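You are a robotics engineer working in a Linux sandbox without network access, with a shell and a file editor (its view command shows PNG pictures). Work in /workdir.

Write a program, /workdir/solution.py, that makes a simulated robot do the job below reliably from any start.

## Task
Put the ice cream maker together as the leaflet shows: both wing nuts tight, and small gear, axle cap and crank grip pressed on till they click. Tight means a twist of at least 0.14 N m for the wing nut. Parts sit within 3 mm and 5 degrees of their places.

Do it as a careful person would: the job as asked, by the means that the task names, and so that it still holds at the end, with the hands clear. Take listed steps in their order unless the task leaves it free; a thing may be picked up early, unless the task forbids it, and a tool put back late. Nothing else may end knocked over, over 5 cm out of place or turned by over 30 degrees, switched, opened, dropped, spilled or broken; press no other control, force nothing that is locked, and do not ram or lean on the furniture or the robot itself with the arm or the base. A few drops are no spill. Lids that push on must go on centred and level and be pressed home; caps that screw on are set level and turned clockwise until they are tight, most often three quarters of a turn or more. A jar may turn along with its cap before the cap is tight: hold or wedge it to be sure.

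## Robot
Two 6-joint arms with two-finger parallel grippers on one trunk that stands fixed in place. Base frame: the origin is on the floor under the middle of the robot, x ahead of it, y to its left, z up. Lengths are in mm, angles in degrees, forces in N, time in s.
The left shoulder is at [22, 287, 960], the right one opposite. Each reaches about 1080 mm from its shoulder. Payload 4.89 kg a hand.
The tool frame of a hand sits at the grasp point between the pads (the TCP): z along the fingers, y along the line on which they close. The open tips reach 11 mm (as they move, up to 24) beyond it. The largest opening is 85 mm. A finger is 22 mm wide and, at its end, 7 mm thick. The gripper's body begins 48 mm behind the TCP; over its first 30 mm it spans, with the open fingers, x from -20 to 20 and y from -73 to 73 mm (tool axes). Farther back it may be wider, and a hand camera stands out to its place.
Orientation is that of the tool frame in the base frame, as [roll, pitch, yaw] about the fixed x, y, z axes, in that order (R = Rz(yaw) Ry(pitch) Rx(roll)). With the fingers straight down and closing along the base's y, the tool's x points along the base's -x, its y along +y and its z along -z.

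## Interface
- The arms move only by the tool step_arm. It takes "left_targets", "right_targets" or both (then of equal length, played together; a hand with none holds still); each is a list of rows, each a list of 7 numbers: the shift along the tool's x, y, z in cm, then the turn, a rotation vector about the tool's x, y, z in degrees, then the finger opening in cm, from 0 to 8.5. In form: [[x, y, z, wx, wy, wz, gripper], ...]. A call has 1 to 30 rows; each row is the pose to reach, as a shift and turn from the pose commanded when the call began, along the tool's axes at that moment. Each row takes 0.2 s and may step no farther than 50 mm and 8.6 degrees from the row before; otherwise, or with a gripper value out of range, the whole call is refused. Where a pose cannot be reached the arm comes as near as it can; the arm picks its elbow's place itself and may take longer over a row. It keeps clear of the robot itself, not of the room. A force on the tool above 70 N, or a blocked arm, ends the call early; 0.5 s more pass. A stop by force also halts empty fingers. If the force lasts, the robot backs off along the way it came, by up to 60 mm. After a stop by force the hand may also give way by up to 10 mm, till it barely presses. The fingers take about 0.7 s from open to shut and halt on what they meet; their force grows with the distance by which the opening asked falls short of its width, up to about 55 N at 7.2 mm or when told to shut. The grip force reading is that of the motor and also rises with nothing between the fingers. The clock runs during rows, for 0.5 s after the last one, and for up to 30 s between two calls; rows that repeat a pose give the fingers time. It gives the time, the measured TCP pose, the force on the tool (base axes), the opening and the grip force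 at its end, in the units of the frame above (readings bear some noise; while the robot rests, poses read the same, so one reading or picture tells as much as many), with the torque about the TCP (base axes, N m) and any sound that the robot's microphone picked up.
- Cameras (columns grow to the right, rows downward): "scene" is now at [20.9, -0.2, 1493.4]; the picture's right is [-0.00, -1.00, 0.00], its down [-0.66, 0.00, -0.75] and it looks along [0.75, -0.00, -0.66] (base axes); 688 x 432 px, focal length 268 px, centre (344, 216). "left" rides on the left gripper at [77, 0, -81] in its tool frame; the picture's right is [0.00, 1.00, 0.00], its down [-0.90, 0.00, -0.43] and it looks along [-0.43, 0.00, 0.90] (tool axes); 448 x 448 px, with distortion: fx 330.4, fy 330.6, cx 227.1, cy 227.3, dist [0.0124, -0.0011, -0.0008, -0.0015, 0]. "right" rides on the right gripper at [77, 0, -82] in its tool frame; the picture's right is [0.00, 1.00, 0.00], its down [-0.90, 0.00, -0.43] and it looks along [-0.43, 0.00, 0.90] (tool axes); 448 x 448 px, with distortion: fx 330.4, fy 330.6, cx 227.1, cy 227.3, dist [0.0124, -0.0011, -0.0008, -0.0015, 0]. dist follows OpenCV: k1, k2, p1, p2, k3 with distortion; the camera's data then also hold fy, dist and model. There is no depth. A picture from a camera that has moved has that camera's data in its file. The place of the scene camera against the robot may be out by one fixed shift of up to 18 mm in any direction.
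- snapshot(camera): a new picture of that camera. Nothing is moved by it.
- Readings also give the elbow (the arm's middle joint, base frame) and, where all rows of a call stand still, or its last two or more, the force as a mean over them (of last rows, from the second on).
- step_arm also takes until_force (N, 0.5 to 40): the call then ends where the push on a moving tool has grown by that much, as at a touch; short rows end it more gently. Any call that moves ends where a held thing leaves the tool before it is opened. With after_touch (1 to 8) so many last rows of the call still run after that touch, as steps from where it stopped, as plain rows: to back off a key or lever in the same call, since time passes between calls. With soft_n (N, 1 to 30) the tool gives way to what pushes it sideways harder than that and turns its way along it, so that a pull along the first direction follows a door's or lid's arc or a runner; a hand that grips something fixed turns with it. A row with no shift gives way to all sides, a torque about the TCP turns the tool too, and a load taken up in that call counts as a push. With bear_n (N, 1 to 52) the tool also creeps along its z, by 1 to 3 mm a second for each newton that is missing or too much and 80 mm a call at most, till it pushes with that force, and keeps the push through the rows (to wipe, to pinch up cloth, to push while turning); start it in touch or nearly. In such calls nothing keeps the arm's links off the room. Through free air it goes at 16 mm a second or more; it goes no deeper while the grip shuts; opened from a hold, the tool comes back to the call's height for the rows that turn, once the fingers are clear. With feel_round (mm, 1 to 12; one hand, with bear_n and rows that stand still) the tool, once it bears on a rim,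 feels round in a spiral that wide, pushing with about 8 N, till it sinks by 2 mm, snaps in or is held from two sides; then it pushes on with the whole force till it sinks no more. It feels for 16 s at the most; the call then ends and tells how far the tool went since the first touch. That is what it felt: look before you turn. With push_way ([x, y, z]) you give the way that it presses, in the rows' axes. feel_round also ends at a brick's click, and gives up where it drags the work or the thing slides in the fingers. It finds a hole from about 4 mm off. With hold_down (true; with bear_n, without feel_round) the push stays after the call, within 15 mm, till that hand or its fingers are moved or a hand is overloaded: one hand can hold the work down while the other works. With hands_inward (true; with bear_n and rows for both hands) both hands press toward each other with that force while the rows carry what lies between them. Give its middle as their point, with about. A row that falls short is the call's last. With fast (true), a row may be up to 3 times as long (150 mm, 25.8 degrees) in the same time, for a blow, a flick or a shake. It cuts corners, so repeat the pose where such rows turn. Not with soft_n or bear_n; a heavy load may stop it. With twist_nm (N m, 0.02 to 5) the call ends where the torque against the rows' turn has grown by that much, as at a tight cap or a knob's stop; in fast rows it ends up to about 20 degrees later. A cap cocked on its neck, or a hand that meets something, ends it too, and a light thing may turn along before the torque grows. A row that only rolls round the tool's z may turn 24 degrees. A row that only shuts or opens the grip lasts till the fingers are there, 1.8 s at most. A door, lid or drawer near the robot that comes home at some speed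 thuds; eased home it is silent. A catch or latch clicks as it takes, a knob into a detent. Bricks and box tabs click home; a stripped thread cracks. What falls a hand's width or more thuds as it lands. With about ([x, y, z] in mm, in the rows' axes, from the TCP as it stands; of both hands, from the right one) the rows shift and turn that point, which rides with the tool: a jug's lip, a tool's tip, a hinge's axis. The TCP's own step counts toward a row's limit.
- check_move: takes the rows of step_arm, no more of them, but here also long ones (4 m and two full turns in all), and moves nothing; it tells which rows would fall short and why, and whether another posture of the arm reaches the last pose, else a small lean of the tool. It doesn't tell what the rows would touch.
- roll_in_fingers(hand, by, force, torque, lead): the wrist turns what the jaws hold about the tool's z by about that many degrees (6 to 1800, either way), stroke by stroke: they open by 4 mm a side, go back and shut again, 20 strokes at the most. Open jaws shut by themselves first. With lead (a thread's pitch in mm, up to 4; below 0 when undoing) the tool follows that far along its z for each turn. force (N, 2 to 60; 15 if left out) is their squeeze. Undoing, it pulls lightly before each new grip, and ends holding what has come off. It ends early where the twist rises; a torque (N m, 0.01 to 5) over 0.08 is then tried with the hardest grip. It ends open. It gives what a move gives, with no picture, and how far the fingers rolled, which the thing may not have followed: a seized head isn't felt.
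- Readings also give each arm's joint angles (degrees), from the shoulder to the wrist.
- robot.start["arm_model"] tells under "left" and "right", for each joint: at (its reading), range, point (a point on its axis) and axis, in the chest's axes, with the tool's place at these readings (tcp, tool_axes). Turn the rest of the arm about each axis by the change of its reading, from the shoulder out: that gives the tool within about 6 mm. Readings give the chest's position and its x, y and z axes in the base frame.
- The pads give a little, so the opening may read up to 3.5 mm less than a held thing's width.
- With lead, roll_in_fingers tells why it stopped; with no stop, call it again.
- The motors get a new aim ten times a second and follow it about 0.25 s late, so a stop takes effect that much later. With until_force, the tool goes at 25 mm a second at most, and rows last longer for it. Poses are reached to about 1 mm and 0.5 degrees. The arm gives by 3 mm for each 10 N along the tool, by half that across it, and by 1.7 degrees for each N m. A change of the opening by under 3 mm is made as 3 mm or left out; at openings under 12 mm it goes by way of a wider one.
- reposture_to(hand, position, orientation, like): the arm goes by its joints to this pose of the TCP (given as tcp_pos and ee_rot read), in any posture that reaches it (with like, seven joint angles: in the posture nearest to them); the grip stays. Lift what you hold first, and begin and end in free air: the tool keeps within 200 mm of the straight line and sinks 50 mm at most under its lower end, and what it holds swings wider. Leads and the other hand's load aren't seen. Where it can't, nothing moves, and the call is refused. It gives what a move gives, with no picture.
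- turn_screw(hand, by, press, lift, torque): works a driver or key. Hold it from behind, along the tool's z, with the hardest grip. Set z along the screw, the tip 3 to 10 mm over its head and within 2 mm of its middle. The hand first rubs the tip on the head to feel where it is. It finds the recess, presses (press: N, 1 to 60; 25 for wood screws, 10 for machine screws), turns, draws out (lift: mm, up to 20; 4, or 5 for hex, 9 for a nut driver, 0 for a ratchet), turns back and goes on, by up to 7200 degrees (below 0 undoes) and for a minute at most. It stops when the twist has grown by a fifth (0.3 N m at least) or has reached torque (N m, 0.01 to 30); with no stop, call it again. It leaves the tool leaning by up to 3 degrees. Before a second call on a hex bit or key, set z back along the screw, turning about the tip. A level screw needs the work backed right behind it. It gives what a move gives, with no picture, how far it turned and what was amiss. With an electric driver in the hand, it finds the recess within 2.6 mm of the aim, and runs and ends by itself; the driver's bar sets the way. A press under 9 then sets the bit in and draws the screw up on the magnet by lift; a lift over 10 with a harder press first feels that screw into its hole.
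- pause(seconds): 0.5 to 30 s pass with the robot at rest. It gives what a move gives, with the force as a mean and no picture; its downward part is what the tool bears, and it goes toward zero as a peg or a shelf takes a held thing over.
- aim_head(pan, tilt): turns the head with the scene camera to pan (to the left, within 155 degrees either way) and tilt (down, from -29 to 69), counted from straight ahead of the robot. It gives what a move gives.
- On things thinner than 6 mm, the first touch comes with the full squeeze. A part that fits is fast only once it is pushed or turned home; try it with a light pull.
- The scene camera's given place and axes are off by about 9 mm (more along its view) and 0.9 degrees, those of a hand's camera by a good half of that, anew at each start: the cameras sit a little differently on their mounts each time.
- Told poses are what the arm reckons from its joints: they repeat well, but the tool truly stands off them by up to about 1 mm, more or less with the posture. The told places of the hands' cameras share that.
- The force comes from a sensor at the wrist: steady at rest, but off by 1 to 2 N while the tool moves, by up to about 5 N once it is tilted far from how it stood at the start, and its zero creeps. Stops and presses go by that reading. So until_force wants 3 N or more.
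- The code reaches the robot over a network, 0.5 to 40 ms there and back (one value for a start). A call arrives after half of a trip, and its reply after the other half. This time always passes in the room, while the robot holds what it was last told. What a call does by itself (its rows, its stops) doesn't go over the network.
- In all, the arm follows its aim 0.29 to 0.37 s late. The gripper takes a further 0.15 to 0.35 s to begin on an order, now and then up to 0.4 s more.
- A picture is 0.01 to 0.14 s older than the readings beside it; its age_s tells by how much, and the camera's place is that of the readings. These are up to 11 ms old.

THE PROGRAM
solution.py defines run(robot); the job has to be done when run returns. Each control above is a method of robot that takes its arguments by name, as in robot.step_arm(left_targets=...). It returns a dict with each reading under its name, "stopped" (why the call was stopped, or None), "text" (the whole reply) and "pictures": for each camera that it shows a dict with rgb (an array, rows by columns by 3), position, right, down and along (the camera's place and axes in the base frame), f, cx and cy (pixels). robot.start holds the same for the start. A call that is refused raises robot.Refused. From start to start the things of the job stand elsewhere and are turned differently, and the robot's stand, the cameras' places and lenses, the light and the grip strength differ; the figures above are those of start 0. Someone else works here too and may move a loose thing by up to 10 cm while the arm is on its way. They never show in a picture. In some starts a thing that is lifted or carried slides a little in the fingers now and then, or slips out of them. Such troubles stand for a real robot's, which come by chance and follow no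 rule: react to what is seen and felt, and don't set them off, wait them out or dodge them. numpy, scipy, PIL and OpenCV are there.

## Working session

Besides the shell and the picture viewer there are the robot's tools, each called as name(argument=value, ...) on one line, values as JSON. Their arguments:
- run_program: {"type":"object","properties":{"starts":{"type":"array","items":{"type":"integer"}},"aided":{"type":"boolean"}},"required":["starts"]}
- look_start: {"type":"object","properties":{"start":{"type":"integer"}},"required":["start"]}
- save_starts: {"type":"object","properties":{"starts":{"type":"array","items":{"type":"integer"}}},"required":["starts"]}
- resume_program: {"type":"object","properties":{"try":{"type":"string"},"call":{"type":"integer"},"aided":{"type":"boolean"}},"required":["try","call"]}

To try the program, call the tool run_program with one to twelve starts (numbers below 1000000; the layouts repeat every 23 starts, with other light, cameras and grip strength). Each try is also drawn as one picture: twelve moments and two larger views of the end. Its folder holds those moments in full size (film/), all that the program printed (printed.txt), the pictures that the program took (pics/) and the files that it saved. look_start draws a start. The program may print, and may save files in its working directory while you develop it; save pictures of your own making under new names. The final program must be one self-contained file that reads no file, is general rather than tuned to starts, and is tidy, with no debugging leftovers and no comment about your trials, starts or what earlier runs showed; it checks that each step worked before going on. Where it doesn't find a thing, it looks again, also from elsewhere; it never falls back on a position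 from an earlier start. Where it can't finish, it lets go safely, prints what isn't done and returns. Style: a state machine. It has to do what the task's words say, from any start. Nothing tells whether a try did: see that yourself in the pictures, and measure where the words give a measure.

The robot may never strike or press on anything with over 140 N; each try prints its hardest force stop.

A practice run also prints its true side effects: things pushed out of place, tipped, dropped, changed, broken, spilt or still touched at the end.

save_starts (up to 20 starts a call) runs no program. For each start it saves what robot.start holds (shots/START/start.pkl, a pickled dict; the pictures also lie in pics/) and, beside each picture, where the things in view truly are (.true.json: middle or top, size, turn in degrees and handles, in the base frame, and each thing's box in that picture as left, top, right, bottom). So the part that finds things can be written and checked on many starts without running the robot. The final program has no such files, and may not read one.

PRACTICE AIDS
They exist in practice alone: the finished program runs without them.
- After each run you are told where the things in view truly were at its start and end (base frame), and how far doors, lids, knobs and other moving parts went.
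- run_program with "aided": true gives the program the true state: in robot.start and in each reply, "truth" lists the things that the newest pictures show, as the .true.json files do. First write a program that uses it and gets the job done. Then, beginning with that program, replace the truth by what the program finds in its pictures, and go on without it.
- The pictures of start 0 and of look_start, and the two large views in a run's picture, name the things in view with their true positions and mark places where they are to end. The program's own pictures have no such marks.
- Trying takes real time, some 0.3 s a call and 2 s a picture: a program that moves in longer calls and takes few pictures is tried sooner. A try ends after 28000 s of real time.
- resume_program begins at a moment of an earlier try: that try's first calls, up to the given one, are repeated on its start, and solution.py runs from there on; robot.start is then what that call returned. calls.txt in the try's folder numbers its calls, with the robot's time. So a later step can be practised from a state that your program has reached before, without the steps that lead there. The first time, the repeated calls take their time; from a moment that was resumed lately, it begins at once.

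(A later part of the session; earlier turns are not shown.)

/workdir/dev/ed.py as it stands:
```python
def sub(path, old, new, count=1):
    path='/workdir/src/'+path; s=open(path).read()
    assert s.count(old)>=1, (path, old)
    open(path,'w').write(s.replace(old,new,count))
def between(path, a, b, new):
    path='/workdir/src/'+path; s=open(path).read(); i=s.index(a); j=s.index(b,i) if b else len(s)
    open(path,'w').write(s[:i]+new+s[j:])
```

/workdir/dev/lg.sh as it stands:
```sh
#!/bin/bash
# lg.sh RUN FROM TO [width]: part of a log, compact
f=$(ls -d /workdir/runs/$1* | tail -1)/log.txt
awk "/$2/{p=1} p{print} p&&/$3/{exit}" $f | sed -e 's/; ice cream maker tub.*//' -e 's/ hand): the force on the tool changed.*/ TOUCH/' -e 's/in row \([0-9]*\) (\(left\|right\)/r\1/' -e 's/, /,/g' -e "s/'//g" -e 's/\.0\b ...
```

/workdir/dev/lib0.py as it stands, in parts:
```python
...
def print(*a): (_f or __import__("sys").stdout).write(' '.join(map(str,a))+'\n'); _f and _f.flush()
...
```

run_program(starts=[115,117,118,120,122,123,124,126,129,130,133,136], aided=true)

```text
start 115: the program ran to its end; ended at 1188 s after 535 calls; force stops 0; side effects: none; picture: runs/025_start115/film.png
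truly, at the start (base frame, mm): cream can middle [835.0, 101.0, 798.0], turned 164.0 degrees; dasher middle [725.0, 120.0, 820.0], turned -90.0 degrees; can cover middle [903.0, 271.0, 770.0], turned 144.0 degrees; gear bridge middle [934.0, -296.0, 781.0], turned -104.0 degrees; flanged bush middle [807.0, 339.0, 767.0], turned -130.0 degrees; wheel spacer middle [760.0, 231.0, 763.0], turned -123.0 degrees; crank wheel middle [730.0, -208.0, 774.0], turned 116.0 degrees; wing nut middle [671.0, 358.0, 766.0], turned 107.0 degrees; small gear middle [776.0, -403.0, 764.0], turned -1.0 degrees; axle cap middle [676.0, -308.0, 767.0], turned -26.0 degrees; crank grip middle [729.0, -387.0, 770.0], turned -90.0 degrees; ice cream maker work board middle [790.0, -50.0, 774.0], turned -90.0 degrees
truly, at the end (base frame, mm): cream can middle [839.0, -48.0, 810.0], turned -153.0 degrees; dasher middle [838.0, -48.0, 835.0], turned 89.0 degrees; can cover middle [839.0, -48.0, 854.0], turned -179.0 degrees; gear bridge middle [860.0, -50.0, 886.0], turned -91.0 degrees; flanged bush middle [839.0, -49.0, 876.0], turned -96.0 degrees; wheel spacer middle [895.0, -50.0, 880.0], turned 5.0 degrees; crank wheel middle [895.0, -50.0, 900.0], turned -90.0 degrees; wing nut middle [837.0, -122.0, 885.0], turned -46.0 degrees; wing nut middle [839.0, 25.0, 885.0], turned -14.0 degrees; small gear middle [838.0, -49.0, 890.0], turned 17.0 degrees; crank grip middle [926.0, -50.0, 914.0], turned -63.0 degrees
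Not done: crank grip
setbacks 6 cpu 199 ["Trouble('the part is not in the hand')", "Trouble('the move was cut short: stopped in row 7 (left han", "Trouble('the move was cut short: stopped in row 8 (right ha", "Trouble('the part is not in the hand')", "Trouble('the part is not fast')", "Trouble('the part is not fast')"]

start 117: the program ran to its end; ended at 1167 s after 527 calls; force stops 0; side effects: none; picture: runs/025_start117/film.png
truly, at the start (base frame, mm): cream can middle [920.0, 70.0, 798.0], turned -90.0 degrees; dasher middle [775.0, 70.0, 820.0], turned -90.0 degrees; can cover middle [920.0, 190.0, 770.0], turned -90.0 degrees; gear bridge middle [931.0, -354.0, 786.0], turned 103.0 degrees; flanged bush middle [897.0, 278.0, 767.0], turned -171.0 degrees; wheel spacer middle [800.0, 315.0, 763.0], turned 24.0 degrees; crank wheel middle [765.0, -280.0, 774.0], turned -90.0 degrees; wing nut middle [730.0, 109.0, 766.0], turned -151.0 degrees; wing nut middle [664.0, 291.0, 756.0], turned 34.0 degrees; small gear middle [812.0, -361.0, 764.0], turned -62.0 degrees; axle cap middle [730.0, -385.0, 767.0], turned -90.0 degrees; crank grip middle [760.0, -455.0, 777.0], turned -90.0 degrees
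truly, at the end (base frame, mm): cream can middle [893.0, -106.0, 810.0], turned -132.0 degrees; dasher middle [893.0, -105.0, 835.0], turned -95.0 degrees; can cover middle [893.0, -105.0, 854.0], turned -70.0 degrees; gear bridge middle [915.0, -108.0, 886.0], turned -95.0 degrees; flanged bush middle [893.0, -105.0, 876.0], turned -132.0 degrees; wheel spacer middle [950.0, -111.0, 880.0], turned 109.0 degrees; crank wheel middle [950.0, -111.0, 900.0], turned -98.0 degrees; wing nut middle [899.0, -32.0, 885.0], turned -35.0 degrees; wing nut middle [887.0, -179.0, 885.0], turned 131.0 degrees; small gear middle [893.0, -105.0, 890.0], turned -166.0 degrees; crank grip middle [981.0, -115.0, 914.0], turned 173.0 degrees
truly, parts that move: kitchen scale tare button slides from 0 (shut) to 2 (open) mm: -0 at the start, -0 to -0 on the way, -0 at the end
Not done: crank grip
setbacks 6 cpu 171 ["Trouble('the move was cut short: stopped in row 6 (left han", "Trouble('the part is not in the machine')", "Trouble('the move was cut short: stopped in row 2 (right ha", "Trouble('the part is caught')", "Trouble('the part is not fast')", "Trouble('the part is not fast')"]

start 118: the program ran to its end; ended at 256 s after 107 calls; force stops 0; side effects: none; picture: runs/025_start118/film.png
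truly, at the start (base frame, mm): cream can middle [920.0, 120.0, 798.0], turned -90.0 degrees; dasher middle [775.0, 120.0, 820.0], turned -90.0 degrees; can cover middle [920.0, 240.0, 770.0], turned -90.0 degrees; gear bridge middle [947.0, -343.0, 782.0], turned -152.0 degrees; flanged bush middle [812.0, 394.0, 761.0], turned 2.0 degrees; wheel spacer middle [897.0, 345.0, 763.0], turned 112.0 degrees; crank wheel middle [751.0, -245.0, 774.0], turned 61.0 degrees; wing nut middle [739.0, 96.0, 766.0], turned -26.0 degrees; wing nut middle [680.0, 163.0, 759.0], turned 117.0 degrees; small gear middle [888.0, -433.0, 764.0], turned -129.0 degrees; axle cap middle [730.0, -335.0, 767.0], turned -90.0 degrees; crank grip middle [764.0, -394.0, 770.0], turned -54.0 degrees; ice cream maker work board middle [840.0, -50.0, 774.0], turned -90.0 degrees; ice cream maker tub middle [890.0, -50.0, 824.0], turned -90.0 degrees
truly, at the end (base frame, mm): cream can middle [890.0, -50.0, 810.0], turned -68.0 degrees; dasher middle [872.0, 91.0, 764.0], turned -91.0 degrees; can cover middle [920.0, 240.0, 770.0], turned -90.0 degrees; gear bridge middle [947.0, -343.0, 782.0], turned -152.0 degrees; flanged bush middle [812.0, 394.0, 761.0], turned 2.0 degrees; wheel spacer middle [897.0, 345.0, 763.0], turned 112.0 degrees; crank wheel middle [751.0, -245.0, 774.0], turned 61.0 degrees; wing nut middle [741.0, 95.0, 766.0], turned -25.0 degrees; small gear middle [888.0, -433.0, 764.0], turned -129.0 degrees; axle cap middle [730.0, -335.0, 767.0], turned -90.0 degrees; crank grip middle [768.0, -391.0, 770.0], turned 24.0 degrees
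Not done: dasher, can cover, gear bridge, left wing nut, right wing nut, flanged bush, wheel spacer, small gear, crank wheel, axle cap, crank grip
setbacks 6 cpu 127 ["Trouble('the move was cut short: stopped in row 4 (right ha", "Trouble('no grasp suits the part')", "Trouble('no grasp suits the part')", "Trouble('no grasp suits the part')", "Trouble('no grasp suits the part')", "Trouble('no grasp suits the part')"]

start 120: the program ran to its end; ended at 998 s after 481 calls; force stops 0; side effects: none; picture: runs/025_start120/film.png
truly, at the start (base frame, mm): cream can middle [832.0, 148.0, 798.0], turned -19.0 degrees; dasher middle [725.0, 120.0, 820.0], turned -90.0 degrees; can cover middle [877.0, 336.0, 770.0], turned -125.0 degrees; gear bridge middle [864.0, -255.0, 787.0], turned 94.0 degrees; flanged bush middle [752.0, 207.0, 767.0], turned -7.0 degrees; wheel spacer middle [783.0, 328.0, 763.0], turned -114.0 degrees; crank wheel middle [715.0, -230.0, 774.0], turned -90.0 degrees; wing nut middle [734.0, 32.0, 766.0], turned -137.0 degrees; wing nut middle [628.0, 213.0, 761.0], turned 8.0 degrees; small gear middle [873.0, -385.0, 764.0], turned -138.0 degrees; axle cap middle [665.0, -328.0, 767.0], turned -73.0 degrees; crank grip middle [690.0, -407.0, 770.0], turned 89.0 degrees; ice cream maker work board middle [790.0, -50.0, 774.0], turned -90.0 degrees; ice cream maker tub middle [840.0, -50.0, 824.0], turned -90.0 degrees
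truly, at the end (base frame, mm): cream can middle [839.0, -48.0, 810.0], turned 32.0 degrees; dasher middle [839.0, -48.0, 835.0], turned 89.0 degrees; can cover middle [839.0, -48.0, 854.0], turned -54.0 degrees; gear bridge middle [860.0, -49.0, 886.0], turned -91.0 degrees; flanged bush middle [840.0, -48.0, 876.0], turned 128.0 degrees; wheel spacer middle [896.0, -50.0, 880.0], turned 3.0 degrees; crank wheel middle [896.0, -50.0, 900.0], turned -93.0 degrees; wing nut middle [841.0, 25.0, 885.0], turned 147.0 degrees; wing nut middle [838.0, -122.0, 885.0], turned -166.0 degrees; small gear middle [839.0, -48.0, 890.0], turned -127.0 degrees; crank grip middle [927.0, -52.0, 913.0], turned 27.0 degrees
truly, parts that move: salad spinner crank turns from 0 (shut) to 360 (open) degrees: 0 at the start, 0 to 0 on the way, 0 at the end; kitchen scale tare button slides from 0 (shut) to 2 (open) mm: -0 at the start, -0 to -0 on the way, -0 at the end
setbacks 3 cpu 106 ["Trouble('the move was cut short: stopped in row 4 (left han", "Trouble('the part is not fast')", "Trouble('the machine is not where it was')"]

start 122: the program ran to its end; ended at 1104 s after 539 calls; force stops 0; side effects: none; picture: runs/025_start122/film.png
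truly, at the start (base frame, mm): cream can middle [899.0, 158.0, 798.0], turned -24.0 degrees; dasher middle [725.0, 170.0, 820.0], turned -90.0 degrees; can cover middle [892.0, 381.0, 770.0], turned -101.0 degrees; gear bridge middle [852.0, -286.0, 786.0], turned 56.0 degrees; flanged bush middle [805.0, 441.0, 758.0], turned -104.0 degrees; wheel spacer middle [711.0, 389.0, 763.0], turned 123.0 degrees; crank wheel middle [680.0, -126.0, 774.0], turned -17.0 degrees; wing nut middle [954.0, 276.0, 757.0], turned 122.0 degrees; wing nut middle [628.0, 244.0, 761.0], turned -173.0 degrees; small gear middle [745.0, -290.0, 764.0], turned -90.0 degrees; axle cap middle [680.0, -285.0, 767.0], turned -90.0 degrees; crank grip middle [730.0, -368.0, 770.0], turned -32.0 degrees; ice cream maker tub middle [840.0, 0.0, 824.0], turned -90.0 degrees; ice cream maker work board middle [790.0, 0.0, 774.0], turned -90.0 degrees
truly, at the end (base frame, mm): cream can middle [841.0, 0.0, 810.0], turned -27.0 degrees; dasher middle [841.0, 0.0, 835.0], turned 83.0 degrees; can cover middle [841.0, 0.0, 854.0], turned -15.0 degrees; gear bridge middle [863.0, -1.0, 886.0], turned -92.0 degrees; flanged bush middle [841.0, 0.0, 876.0], turned -39.0 degrees; wheel spacer middle [898.0, -2.0, 880.0], turned -108.0 degrees; crank wheel middle [898.0, -2.0, 900.0], turned -90.0 degrees; wing nut middle [838.0, -73.0, 885.0], turned 45.0 degrees; wing nut middle [844.0, 74.0, 885.0], turned 153.0 degrees; small gear middle [841.0, 0.0, 890.0], turned 155.0 degrees; axle cap middle [894.0, -1.0, 910.0], turned 88.0 degrees; crank grip middle [929.0, -2.0, 913.0], turned -133.0 degrees
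truly, parts that move: kitchen scale tare button slides from 0 (shut) to 2 (open) mm: -0 at the start, -0 to -0 on the way, -0 at the end
Not done: axle cap
setbacks 6 cpu 114 ["Trouble('the part is not fast')", "Trouble('the machine is not where it was')", "Trouble('the part is not fast')", 'out of place', "Trouble('the part finds no way in')", "Trouble('the part is not where it was')"]

start 123: the program ran to its end; ended at 1095 s after 498 calls; force stops 0; side effects: none; picture: runs/025_start123/film.png
truly, at the start (base frame, mm): cream can middle [964.0, 231.0, 798.0], turned 69.0 degrees; dasher middle [775.0, 220.0, 820.0], turned -90.0 degrees; can cover middle [827.0, 473.0, 769.0], turned 179.0 degrees; gear bridge middle [952.0, -245.0, 781.0], turned -163.0 degrees; flanged bush middle [887.0, 338.0, 767.0], turned -13.0 degrees; wheel spacer middle [931.0, 379.0, 763.0], turned 44.0 degrees; crank wheel middle [738.0, -1.0, 774.0], turned 121.0 degrees; wing nut middle [826.0, 204.0, 766.0], turned -111.0 degrees; wing nut middle [681.0, 417.0, 758.0], turned -80.0 degrees; small gear middle [887.0, -332.0, 764.0], turned 109.0 degrees; axle cap middle [714.0, -216.0, 767.0], turned -14.0 degrees; crank grip middle [771.0, -268.0, 770.0], turned -46.0 degrees; ice cream maker work board middle [840.0, 50.0, 774.0], turned -90.0 degrees; ice cream maker tub middle [890.0, 50.0, 824.0], turned -90.0 degrees
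truly, at the end (base frame, mm): cream can middle [902.0, 52.0, 810.0], turned 44.0 degrees; can cover middle [903.0, 53.0, 854.0], turned 83.0 degrees; gear bridge middle [923.0, 48.0, 886.0], turned -102.0 degrees; crank wheel middle [761.0, 111.0, 774.0], turned 180.0 degrees; small gear middle [903.0, 53.0, 890.0], turned 78.0 degrees; axle cap middle [714.0, -217.0, 767.0], turned -14.0 degrees; crank grip middle [775.0, -265.0, 770.0], turned 32.0 degrees
truly, parts that move: salad spinner crank turns from 0 (shut) to 360 (open) degrees: 0 at the start, 0 to 0 on the way, 0 at the end
Not done: crank wheel, axle cap, crank grip
setbacks 6 cpu 139 ["Trouble('the machine is not where it was')", "Trouble('the part has moved')", "Trouble('the part is not where it was')", "Trouble('the machine is not where it was')", "Trouble('the machine is not where it was')", "Trouble('the machine is not where it was')"]

start 124: the program ran to its end; ended at 1041 s after 490 calls; force stops 0; side effects: none; picture: runs/025_start124/film.png
truly, at the start (base frame, mm): cream can middle [812.0, 108.0, 798.0], turned -102.0 degrees; dasher middle [725.0, 120.0, 820.0], turned -90.0 degrees; can cover middle [891.0, 293.0, 770.0], turned 45.0 degrees; gear bridge middle [880.0, -255.0, 787.0], turned -145.0 degrees; flanged bush middle [770.0, 268.0, 767.0], turned 149.0 degrees; wheel spacer middle [721.0, 397.0, 754.0], turned 13.0 degrees; crank wheel middle [686.0, -204.0, 774.0], turned -99.0 degrees; wing nut middle [920.0, 158.0, 766.0], turned -173.0 degrees; wing nut middle [673.0, 335.0, 766.0], turned -63.0 degrees; small gear middle [777.0, -402.0, 764.0], turned 116.0 degrees; axle cap middle [680.0, -335.0, 767.0], turned -90.0 degrees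; crank grip middle [728.0, -324.0, 770.0], turned 30.0 degrees; ice cream maker work board middle [790.0, -50.0, 774.0], turned -90.0 degrees; ice cream maker tub middle [840.0, -50.0, 824.0], turned -90.0 degrees
truly, at the end (base frame, mm): cream can middle [840.0, -49.0, 810.0], turned -55.0 degrees; dasher middle [841.0, -49.0, 835.0], turned 88.0 degrees; can cover middle [840.0, -49.0, 854.0], turned 82.0 degrees; gear bridge middle [861.0, -49.0, 886.0], turned -91.0 degrees; flanged bush middle [841.0, -49.0, 876.0], turned -64.0 degrees; wheel spacer middle [897.0, -50.0, 880.0], turned 43.0 degrees; crank wheel middle [896.0, -50.0, 900.0], turned -90.0 degrees; wing nut middle [839.0, -122.0, 885.0], turned 111.0 degrees; wing nut middle [841.0, 25.0, 885.0], turned -10.0 degrees; small gear middle [841.0, -49.0, 890.0], turned 125.0 degrees; axle cap middle [897.0, -50.0, 904.0], turned 127.0 degrees; crank grip middle [927.0, -50.0, 913.0], turned 159.0 degrees
truly, parts that move: kitchen scale tare button slides from 0 (shut) to 2 (open) mm: -0 at the start, -0 to -0 on the way, -0 at the end
setbacks 4 cpu 147 ["Trouble('the move was cut short: stopped in row 7 (left han", "Trouble('the part is not fast')", "Trouble('the move was cut short: stopped in row 12 (right h", "Trouble('the part is not fast')"]

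start 126: the program ran to its end; ended at 1189 s after 545 calls; force stops 0; side effects: none; picture: runs/025_start126/film.png
truly, at the start (base frame, mm): cream can middle [920.0, 220.0, 798.0], turned -90.0 degrees; dasher middle [775.0, 220.0, 820.0], turned -90.0 degrees; can cover middle [912.0, 444.0, 770.0], turned -161.0 degrees; gear bridge middle [911.0, -180.0, 786.0], turned -90.0 degrees; flanged bush middle [924.0, 335.0, 767.0], turned -174.0 degrees; wheel spacer middle [819.0, 374.0, 763.0], turned -173.0 degrees; crank wheel middle [785.0, -120.0, 774.0], turned 78.0 degrees; wing nut middle [809.0, 235.0, 766.0], turned 36.0 degrees; wing nut middle [745.0, 450.0, 766.0], turned -4.0 degrees; small gear middle [821.0, -265.0, 764.0], turned -123.0 degrees; axle cap middle [721.0, -272.0, 767.0], turned -90.0 degrees; crank grip middle [768.0, -293.0, 770.0], turned 148.0 degrees
truly, at the end (base frame, mm): cream can middle [891.0, 48.0, 810.0], turned -66.0 degrees; dasher middle [891.0, 49.0, 835.0], turned 88.0 degrees; can cover middle [891.0, 49.0, 854.0], turned -132.0 degrees; gear bridge middle [912.0, 48.0, 886.0], turned -91.0 degrees; crank wheel middle [947.0, 48.0, 900.0], turned -92.0 degrees; wing nut middle [889.0, -25.0, 885.0], turned 94.0 degrees; small gear middle [891.0, 49.0, 890.0], turned 161.0 degrees; axle cap middle [948.0, 48.0, 904.0], turned -88.0 degrees; crank grip middle [979.0, 47.0, 914.0], turned 76.0 degrees
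Not done: crank grip
setbacks 6 cpu 128 ["Trouble('the move was cut short: stopped in row 6 (left han", "Trouble('the part is not in the hand')", "Trouble('the part is not fast')", "Trouble('the machine is not where it was')", "Trouble('the part is not fast')", "Trouble('the machine is not where it was')"]

start 129: the program ran to its end; ended at 968 s after 474 calls; force stops 0; side effects: none; picture: runs/025_start129/film.png
truly, at the start (base frame, mm): cream can middle [870.0, 270.0, 798.0], turned -90.0 degrees; dasher middle [725.0, 270.0, 820.0], turned -90.0 degrees; can cover middle [846.0, 401.0, 770.0], turned 92.0 degrees; gear bridge middle [896.0, -142.0, 786.0], turned -76.0 degrees; flanged bush middle [835.0, 478.0, 767.0], turned 86.0 degrees; wheel spacer middle [759.0, 417.0, 763.0], turned 139.0 degrees; crank wheel middle [688.0, -155.0, 774.0], turned 114.0 degrees; wing nut middle [729.0, 344.0, 766.0], turned 71.0 degrees; wing nut middle [628.0, 328.0, 760.0], turned 144.0 degrees; small gear middle [778.0, -266.0, 764.0], turned -33.0 degrees; axle cap middle [736.0, 155.0, 767.0], turned -20.0 degrees; crank grip middle [710.0, -255.0, 777.0], turned -90.0 degrees; ice cream maker work board middle [790.0, 100.0, 774.0], turned -90.0 degrees; ice cream maker tub middle [840.0, 100.0, 824.0], turned -90.0 degrees
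truly, at the end (base frame, mm): cream can middle [841.0, 101.0, 810.0], turned -75.0 degrees; dasher middle [841.0, 101.0, 835.0], turned 90.0 degrees; can cover middle [841.0, 101.0, 854.0], turned 96.0 degrees; gear bridge middle [863.0, 101.0, 886.0], turned -90.0 degrees; flanged bush middle [841.0, 101.0, 876.0], turned 83.0 degrees; wheel spacer middle [898.0, 100.0, 880.0], turned -108.0 degrees; crank wheel middle [898.0, 100.0, 900.0], turned -91.0 degrees; wing nut middle [841.0, 174.0, 885.0], turned 51.0 degrees; wing nut middle [840.0, 27.0, 885.0], turned 166.0 degrees; small gear middle [841.0, 101.0, 890.0], turned -126.0 degrees; axle cap middle [898.0, 100.0, 904.0], turned -24.0 degrees; crank grip middle [929.0, 100.0, 913.0], turned -67.0 degrees
truly, parts that move: kitchen scale tare button slides from 0 (shut) to 2 (open) mm: -0 at the start, -0 to -0 on the way, -0 at the end
setbacks 2 cpu 105 ["Trouble('the move was cut short: stopped in row 7 (left han", "Trouble('the part is not fast')"]

start 130: the program ran to its end; ended at 1291 s after 548 calls; force stops 0; side effects: none; picture: runs/025_start130/film.png
truly, at the start (base frame, mm): cream can middle [950.0, 277.0, 798.0], turned 11.0 degrees; dasher middle [775.0, 270.0, 820.0], turned -90.0 degrees; can cover middle [945.0, 408.0, 770.0], turned 154.0 degrees; gear bridge middle [940.0, -155.0, 786.0], turned 107.0 degrees; flanged bush middle [847.0, 393.0, 767.0], turned -76.0 degrees; wheel spacer middle [773.0, 440.0, 763.0], turned 25.0 degrees; crank wheel middle [765.0, -80.0, 774.0], turned -90.0 degrees; wing nut middle [836.0, 220.0, 766.0], turned -39.0 degrees; wing nut middle [701.0, 424.0, 766.0], turned -114.0 degrees; small gear middle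 [883.0, -265.0, 764.0], turned 84.0 degrees; axle cap middle [716.0, -160.0, 767.0], turned 81.0 degrees; crank grip middle [773.0, -184.0, 770.0], turned -43.0 degrees; ice cream maker work board middle [840.0, 100.0, 774.0], turned -90.0 degrees; ice cream maker tub middle [890.0, 100.0, 824.0], turned -90.0 degrees
truly, at the end (base frame, mm): cream can middle [890.0, 100.0, 810.0], turned -5.0 degrees; can cover middle [890.0, 101.0, 854.0], turned 148.0 degrees; gear bridge middle [911.0, 100.0, 886.0], turned -90.0 degrees; crank wheel middle [756.0, 160.0, 774.0], turned 90.0 degrees; wing nut middle [891.0, 174.0, 885.0], turned 46.0 degrees; wing nut middle [889.0, 27.0, 885.0], turned -87.0 degrees; small gear middle [890.0, 101.0, 890.0], turned 19.0 degrees; axle cap middle [716.0, -160.0, 767.0], turned 81.0 degrees; crank grip middle [776.0, -181.0, 770.0], turned 35.0 degrees
truly, parts that move: salad spinner crank turns from 0 (shut) to 360 (open) degrees: 0 at the start, 0 to 0 on the way, 0 at the end
Not done: crank wheel, axle cap, crank grip
setbacks 6 cpu 208 ["Trouble('the machine is not where it was')", "Trouble('the machine is not where it was')", "Trouble('the machine is not where it was')", "Trouble('the move was cut short: stopped in row 9 (left han", "Trouble('the part is not in the hand')", "Trouble('the machine is not where it was')"]

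start 133: the program ran to its end; ended at 231 s after 114 calls; force stops 0; side effects: none; picture: runs/025_start133/film.png
truly, at the start (base frame, mm): cream can middle [854.0, 265.0, 798.0], turned 12.0 degrees; dasher middle [725.0, 270.0, 820.0], turned -90.0 degrees; can cover middle [896.0, 487.0, 770.0], turned -48.0 degrees; gear bridge middle [890.0, -191.0, 783.0], turned -35.0 degrees; flanged bush middle [737.0, 502.0, 767.0], turned -64.0 degrees; wheel spacer middle [738.0, 416.0, 763.0], turned 159.0 degrees; crank wheel middle [681.0, 14.0, 774.0], turned 147.0 degrees; wing nut middle [678.0, 242.0, 766.0], turned -59.0 degrees; wing nut middle [642.0, 285.0, 768.0], turned -180.0 degrees; small gear middle [743.0, -277.0, 764.0], turned -148.0 degrees; axle cap middle [662.0, -94.0, 767.0], turned 45.0 degrees; crank grip middle [788.0, -43.0, 770.0], turned -43.0 degrees; ice cream maker tub middle [840.0, 100.0, 824.0], turned -90.0 degrees; ice cream maker work board middle [790.0, 100.0, 774.0], turned -90.0 degrees
truly, at the end (base frame, mm): cream can middle [840.0, 99.0, 810.0], turned 50.0 degrees; dasher middle [840.0, 99.0, 835.0], turned 90.0 degrees; can cover middle [896.0, 487.0, 770.0], turned -48.0 degrees; gear bridge middle [890.0, -191.0, 783.0], turned -35.0 degrees; flanged bush middle [737.0, 502.0, 767.0], turned -64.0 degrees; wheel spacer middle [738.0, 416.0, 763.0], turned 159.0 degrees; crank wheel middle [681.0, 14.0, 774.0], turned 147.0 degrees; small gear middle [743.0, -277.0, 764.0], turned -148.0 degrees; axle cap middle [662.0, -94.0, 767.0], turned 45.0 degrees; crank grip middle [791.0, -40.0, 770.0], turned 35.0 degrees
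Not done: can cover, gear bridge, left wing nut, right wing nut, flanged bush, wheel spacer, small gear, crank wheel, axle cap, crank grip
setbacks 6 cpu 65 ["Trouble('no grasp suits the part')", "Trouble('no grasp suits the part')", "Trouble('no grasp suits the part')", "Trouble('no grasp suits the part')", "Trouble('no grasp suits the part')", "Trouble('no grasp suits the part')"]

start 136: the program ran to its end; ended at 1129 s after 524 calls; force stops 0; side effects: none; picture: runs/025_start136/film.png
truly, at the start (base frame, mm): cream can middle [886.0, 168.0, 798.0], turned 109.0 degrees; dasher middle [775.0, 170.0, 820.0], turned -90.0 degrees; can cover middle [890.0, 307.0, 770.0], turned 75.0 degrees; gear bridge middle [944.0, -263.0, 785.0], turned 112.0 degrees; flanged bush middle [785.0, 307.0, 767.0], turned -54.0 degrees; wheel spacer middle [828.0, 419.0, 763.0], turned -46.0 degrees; crank wheel middle [780.0, -153.0, 774.0], turned -5.0 degrees; wing nut middle [759.0, 237.0, 766.0], turned 28.0 degrees; wing nut middle [696.0, 316.0, 766.0], turned -179.0 degrees; small gear middle [854.0, -364.0, 764.0], turned -158.0 degrees; axle cap middle [719.0, -230.0, 767.0], turned -108.0 degrees; crank grip middle [916.0, -114.0, 770.0], turned -13.0 degrees; ice cream maker work board middle [840.0, 0.0, 774.0], turned -90.0 degrees; ice cream maker tub middle [890.0, 0.0, 824.0], turned -90.0 degrees
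truly, at the end (base frame, mm): cream can middle [892.0, -1.0, 810.0], turned 151.0 degrees; can cover middle [892.0, 0.0, 854.0], turned 127.0 degrees; gear bridge middle [914.0, -1.0, 886.0], turned -91.0 degrees; wheel spacer middle [949.0, -1.0, 880.0], turned -37.0 degrees; crank wheel middle [949.0, -1.0, 900.0], turned -92.0 degrees; small gear middle [892.0, 0.0, 890.0], turned 89.0 degrees; axle cap middle [949.0, -1.0, 904.0], turned 101.0 degrees; crank grip middle [979.0, -2.0, 914.0], turned 165.0 degrees
truly, parts that move: salad spinner crank turns from 0 (shut) to 360 (open) degrees: 0 at the start, 0 to 0 on the way, 0 at the end; kitchen scale tare button slides from 0 (shut) to 2 (open) mm: -0 at the start, -0 to -0 on the way, -0 at the end
Not done: crank grip
setbacks 6 cpu 141 ["Trouble('the part is not in the hand')", "Trouble('the part is not fast')", "Trouble('the machine is not where it was')", "Trouble('the part is not fast')", "Trouble('the machine is not where it was')", "Trouble('the machine is not where it was')"]
```

```bash
cd /workdir; ls runs/025_start115/pics | wc -l; du -sh runs; df -h /workdir | tail -1; for s in 115 120 124 129; do echo "--- $s"; dev/lg.sh 025_start$s '== insert crank grip' '== (recover|withdraw)' 130 | grep -v 'truth\|track\|^held\|^==' | sed 's/T\[[^]]*\]//' | head -24; done
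```

```text
280
1016M	runs
/dev/vda        252G  2.6G   79G   4% /
--- 115
 . 526 [1170.6] r n13 {uf4} p[926.5,-63.2,936.4] F[0.8,-2.1,3.8]  w22.5 r13 TOUCH
peck 0 off [-0.02 -0. ] foot 137.95 gate 156
seated 137.95 of 139
 . 527 [1172.5] r n2 p[926.5,-63.2,936.4] F[0.5,-1.8,2.8]  w34 
 . 528 [1174.4] r n6 p[925.6,-107.9,976.3] F[0.3,-1.5,2.1]  w34 
 . 529 [1176.2] r n5 p[924.9,-55.9,988.6] F[-0.3,-1.2,2.1]  w0 
machine 0.43 [838.1 -46.8 758.6] tilt 0 yaw -1 #140
 base grip 0 [ 88.7 -0.8 139. ] tilt 0 yaw -89.6 #141
 . 531 [1180.5] r n16 p[884.8,-36.8,1005.3] F[-0.2,0,0.2]  w85.3 
 . 533 [1183.6] r n11 p[895.3,-79.4,1005.1] F[-0.2,-0.2,1.1]  w85.3 
machine 0.42 [838.6 -47.9 758.8] tilt 0 yaw -0.8 #142
check 0.45 off [ 0.67 -0.8 1.78] tilt 0.18 yaw -90.38 #143
!! TROUBLE Trouble(the part is not fast)
--- 120
 . 473 [982] r n14 {uf4} p[924.4,-57.1,937.6] F[-2,-0.2,2.1]  w22.9 
peck 0 off [ 0.8 -0.26] foot 136.86 gate 156
 . 474 [983.3] r n4 {uf6} p[924.4,-57.1,937] F[-0.4,0,0.9]  w22.9 r4 TOUCH
seated 136.28 of 139
 . 475 [984.7] r n2 p[924.1,-56.9,935.9] F[-1.1,-0.7,-0.4]  w34 
 . 476 [986.5] r n6 p[911.5,-78.8,991.5] F[-1.6,0.1,-1.2]  w34 
 . 477 [990.9] r n18 p[886.2,-39.1,1004.8] F[-0.4,-0.8,-0.6]  w84.8 
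 . 479 [993.9] r n11 p[895.4,-81.2,1005.8] F[-1.1,-0.2,-0.7]  w84.8 
machine 0.5 [839. -48. 759.3] tilt 0 yaw -1.1 #115
check 0.62 off [-0.5 -2.25 1.05] tilt 0.24 yaw -120.99 #116
--- 124
 . 466 [1006.4] r n14 {uf4} p[918.2,-60.2,933.6] F[-0.6,-0.7,3]  w22.2 
peck 0 off [0.82 0.62] foot 135.84 gate 156
 . 467 [1007.8] r n4 {uf6} p[918,-60.4,933.4] F[-0.8,-0.8,3.1]  w22.2 r4 TOUCH
seated 135.7 of 139
 . 468 [1009.3] r n2 p[918,-60.3,932.3] F[-1.2,-0.9,1.1]  w33.9 
 . 469 [1010.9] r n5 p[890,-87.5,978.2] F[-1,-0.5,0.2]  w33.9 
 . 470 [1012.5] r n4 p[927.3,-51.1,989] F[-1.1,-1.1,0.3]  w0 
machine 0.41 [840.2 -48.6 759.2] tilt 0 yaw -1.8 #125
 base grip 0 [ 88.6 1.6 139. ] tilt 0 yaw -134.5 #126
 . 472 [1017.4] r n19 p[887.1,-36.3,1005.4] F[0.4,-0.8,0]  w85 
 . 474 [1020.3] r n11 p[897.1,-79.3,1005.3] F[-0.9,-1,-0.3]  w85 
machine 0.47 [840.6 -48.9 759.4] tilt 0 yaw -1.5 #127
check 0.46 off [-0.28 0.89 1.34] tilt 0.51 yaw -136.33 #128
!! TROUBLE Trouble(the part is not fast)
--- 129
 . 448 [930.4] l n13 {uf4} p[927.7,107,953.9] F[-0.4,-0.2,-0.1]  w22.4 r7 TOUCH
peck 0 off [-0.43 0.26] foot 153.65 gate 156
 . 449 [931.8] l n4 {uf10} p[927.8,106.9,950] F[-1.5,0.4,0.2]  w22.4 
 push [-0.33 0.16] foot 149.75
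 . 450 [934.4] l n11 {uf6} p[928.5,106.8,936.4] F[-0.1,0.4,2.6]  w22.4 r11 TOUCH
seated 136.15 of 139
 . 451 [935.8] l n2 p[928.4,106.7,936.4] F[-0.2,0.4,1]  w33.5 
 . 452 [937.6] l n6 p[922,130.9,991.4] F[-0.5,0,-0.2]  w33.5 
 . 453 [939.4] l n5 p[928.4,102.6,988.9] F[-0.3,0.4,0.1]  w0 
machine 0.42 [839.7 99.1 758.8] tilt 0 yaw 0.2 #101
 base grip 0 [ 89.9 -0.4 139. ] tilt 0 yaw 104.5 #102
 . 455 [943.8] l n17 p[887.4,84.2,1005.8] F[-0.5,0.6,-0.3]  w85.3 
 . 457 [946.7] l n11 p[896,127.8,1005] F[-0.7,-0.2,-0.3]  w85.3 
machine 0.54 [841.3 99.9 759. ] tilt 0 yaw -0 #103
check 0.51 off [0.62 0.35 1.64] tilt 0.24 yaw 105.55 #104
!! TROUBLE Trouble(the part is not fast)
```

```bash
cd /workdir; cat > dev/tl.sh <<'EOF'
#!/bin/bash
# tl.sh RUN FROM TO: compact log without torque, truth and travel lines
/workdir/dev/lg.sh "$1" "$2" "$3" 400 | grep -v 'truth\|  track\|^ track' | sed -e 's/T\[[^]]*\] //' -e 's/; the commanded pose is now the measured one//' -e 's/ call [0-9]* time.*//' | grep -v 'w8[45]\.*[0-9]* *$' | cut -c1-${4:-130}
EOF
chmod +x dev/tl.sh; for s in 129 124; do echo "--- $s"; dev/tl.sh 025_start$s '== press crank grip' 'NOMATCH' | awk '/== recover/{p=1} p' | grep -v '^==' | head -22; done; for s in 115 117 120 122 124 126 129 136; do echo "$s: $(grep -n 'heard\|== insert\|== press' runs/025_start$s/log.txt | sed -E 's/.*(heard: [a-z]+).*/\1/; s/.*== (insert|press) (.*) call.*/\1 \2/' | awk '/small gear/{p=1} p' | sed 's/insert /I-/;s/press /P-/;s/heard: //;s/small //;s/crank //;s/axle //' | tr '\n' ' ')"; done
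```

```text
--- 129
 . 459 [948.7] l n4 p[930.3,100,988.2] F[-0.8,1,-0.1] w0 
machine 0.33 [841.3 99.7 758.7] tilt 0 yaw -0.1 #105
 base grip 0.57 [ 88.8 0.6 137.7] tilt 0.3 yaw 105.6 #106
 . 461 [949.8] l n2 p[931.1,100.3,965.4] F[-1.1,0.1,0.8] w0 
 . 462 [952.1] l n9 {uf3.5} p[931.4,100.2,957.7] F[-0.7,0.2,1.6] w0 r9 TOUCH
 . 463 [953.1] l n2 p[931.4,100.3,957.5] F[-0.4,0.4,2.5] w0 
 . 464 [954.1] l n2 p[931.5,100.3,957.3] F[0.5,0.2,4.1] w0 
 . 465 [955.1] l n2 p[932.3,100.2,957.1] F[0.6,0.9,6.6] w0 
 . 466 [956.1] l n2 p[932.4,100.2,956.9] F[0.5,0.7,9.3] w0 
 . 467 [957.1] l n2 p[933.3,100.2,956.6] F[0.4,0.6,10.1] w0 
 . 468 [958.1] l n2 p[933.6,100,955.5] F[-1.9,1.4,13.5] w0 [heard: snap]
 . 469 [959.7] l n5 p[933.9,99.8,997.4] F[-0.7,0.5,-0.1] w0 
machine 0.58 [841.2 99.9 759. ] tilt 0 yaw -0.1 #107
check 0.62 off [0.11 0.22 0.73] tilt 0.22 yaw 105.85 #108
--- 124
 . 476 [1022.3] r n4 p[926.1,-52.6,986.7] F[-1,-0.8,-0.2] w0 
machine 0.33 [841. -49. 759.3] tilt 0 yaw -1.2 #129
 base grip 0.47 [ 87.3 1. 137.3] tilt 0.4 yaw -134.8 #130
 . 478 [1023.5] r n2 p[926.2,-51.8,965.4] F[-0.8,-0.5,-0.1] w0 
 . 479 [1025.8] r n10 {uf3.5} p[926.4,-51.6,958] F[-0.9,-1.3,1.7] w0 r9 TOUCH
 . 480 [1026.8] r n2 p[926.4,-51.6,958.1] F[-1,-1.2,1.4] w0 
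 . 481 [1027.8] r n2 p[926.5,-51.6,957.9] F[-0.5,-1.1,2.6] w0 
 . 482 [1028.9] r n2 p[926.7,-51.8,957.3] F[0,-0.8,5.3] w0 
 . 483 [1029.9] r n2 p[927,-51.7,957] F[-0.6,-1,7.4] w0 
 . 484 [1030.9] r n2 p[927.8,-51,956.1] F[1.4,-1,9.3] w0 [heard: snap]
 . 485 [1032.6] r n5 p[927.7,-51,1000.9] F[-0.9,-1.1,-0.6] w0 
machine 0.46 [840.6 -48.8 759.4] tilt 0 yaw -1.4 #131
check 0.49 off [-0.51 0.76 0.46] tilt 0.4 yaw -136.31 #132
115: I-gear P-gear snap thud I-wheel I-cap P-cap P-cap snap I-grip P-grip 
117: I-gear P-gear snap I-wheel I-cap P-cap P-cap snap I-grip P-grip 
120: I-gear P-gear snap I-wheel I-cap P-cap P-cap snap I-grip snap P-grip 
122: I-gear P-gear snap I-wheel I-cap P-cap P-cap snap I-grip P-grip P-grip pop snap P-cap I-cap 
124: I-gear P-gear snap I-wheel I-cap P-cap P-cap snap I-grip P-grip P-grip snap 
126: I-gear P-gear snap I-wheel I-cap P-cap P-cap snap I-grip P-grip P-grip 
129: I-gear P-gear snap I-wheel I-cap P-cap snap I-grip P-grip P-grip snap 
136: I-gear P-gear snap I-wheel I-cap P-cap P-cap snap I-grip P-grip P-grip P-grip 
```

```bash
cd /workdir; for s in 120 122 123 126 130 136; do grep -B7 "machine is not" runs/025_start$s/log.txt | grep '^==\|^machine\|^held' | sed -E 's/ call.*//; s/^held ([0-9.]+).*/held \1/; s/ tilt 0.0//' | tr '\n' ' ' | sed 's/== /\n  /g' | sed "s/^/$s/" | cut -c1-150; echo; done | grep -v '^[0-9]* *$'; grep -h '^machine' runs/025*/log.txt | awk '{print int($2*20)/20}' | sort -n | uniq -c | tr '\n' ' '
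```

```text
120held 0.65 machine 0.13 [839.4 -47.9 759. ] yaw -1.2 #108 machine 0.13 [839.4 -47.9 759. ] yaw -1.2 #109 
122held 0.39 machine 0.02 [839.4   0.4 758.8] yaw -2.1 #99 machine 0.02 [839.4   0.4 758.8] yaw -2.1 #100 
123  insert cream can held 0.37 machine 0.25 [889.3  49.1 758.7] yaw 0.3 #5 machine 0.25 [889.3  49.1 758.7] yaw 0.3 #6 held 0.25 machine 0.12 [900.9 
126held 0.31 machine 0.0 [891.2  48.9 758.7] yaw -1.4 #124 machine 0.0 [891.2  48.9 758.7] yaw -1.4 #125 
126  recover crank grip 
126  choose crank grip 
126  press crank grip machine 0.14 [890.5  48.6 758.7] yaw -0.6 #135 machine 0.14 [890.5  48.6 758.7] yaw -0.6 #136 
130  insert cream can held 0.42 machine 0.26 [888.6  99.1 758.6] yaw 1.2 #5 machine 0.26 [888.6  99.1 758.6] yaw 1.2 #6 
130  insert cream can held 0.34 machine 0.27 [889.   98.8 758.6] yaw 1.3 #12 machine 0.27 [889.   98.8 758.6] yaw 1.3 #13 
130  insert cream can held 0.18 machine 0.25 [889.1  99.3 758.5] yaw 0.5 #19 machine 0.25 [889.1  99.3 758.5] yaw 0.5 #20 held 0.47 machine 0.24 [890.
136held 0.39 machine 0.08 [880.2 -12.6 759.2] yaw -1.1 #116 machine 0.0 [892.2  -0.6 759.2] yaw -1.1 #117 
136  recover crank grip 
136  choose crank grip 
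136  press crank grip machine 0.07 [880.4 -12.9 759.2] yaw -11.3 #127 machine 0.0 [892.4  -0.9 759.2] yaw -1.3 #128 
136  recover crank grip 
136  choose crank grip 
136  press crank grip machine 0.0 [892.4  -0.9 759.2] yaw -1.3 #129 machine 0.0 [892.4  -0.9 759.2] yaw -1.3 #130 
      8 0       2 0.05       6 0.1       2 0.15       2 0.2      12 0.25      19 0.3      33 0.35      67 0.4      95 0.45      87 0.5      33 0.55       1 0.6 
```

```bash
cd /workdir; for s in 115 117 118 120 122 123 124 126 129 130 133 136; do echo "$s: $(grep '^peck\|^== insert' runs/025_start$s/log.txt | awk '/^==/{printf "%s%s", (n? " ":""), substr($4=="call"?$3:$4,1,3); n=1; next} $2>0{printf "!"}')"; done; echo; grep -h '^    track' runs/025*/log.txt | python3 -c "
import sys,ast,numpy as np
n=0;W=[]
for l in sys.stdin:
    s,d=ast.literal_eval(l.split('track')[1]); n+=1
    k=int(np.argmax(np.subtract(s,d)))
    if k: W.append((s[0],s[k],d[k]))
print(n,W)"
```

```text
115: can das cov bri win! win bus spa! gea!! whe cap gri
117: can das cov bri win win bus spa gea whe cap gri
118: can
120: can das cov bri win!! win bus spa gea whe cap gri
122: can das cov bri win win bus spa gea whe cap gri cap!!!!!!!!!!!!
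123: can can das cov bri win win bus spa gea
124: can das cov bri win win bus spa gea whe cap gri
126: can das cov bri win win bus spa gea whe cap gri
129: can das cov bri win win bus spa gea whe cap gri
130: can can can can das cov bri win!! win bus spa gea!
133: can das
136: can das cov bri win!!!! win bus spa gea whe cap gri

164 [(0.21, 0.49, 0.17), (0.12, 0.5, 0.17), (0.18, 0.41, 0.17), (0.14, 0.4, 0.17), (0.32, 0.5, 0.17), (0.18, 0.4, 0.17), (0.27, 0.45, 0.17), (0.21, 0.41, 0.17)]
```

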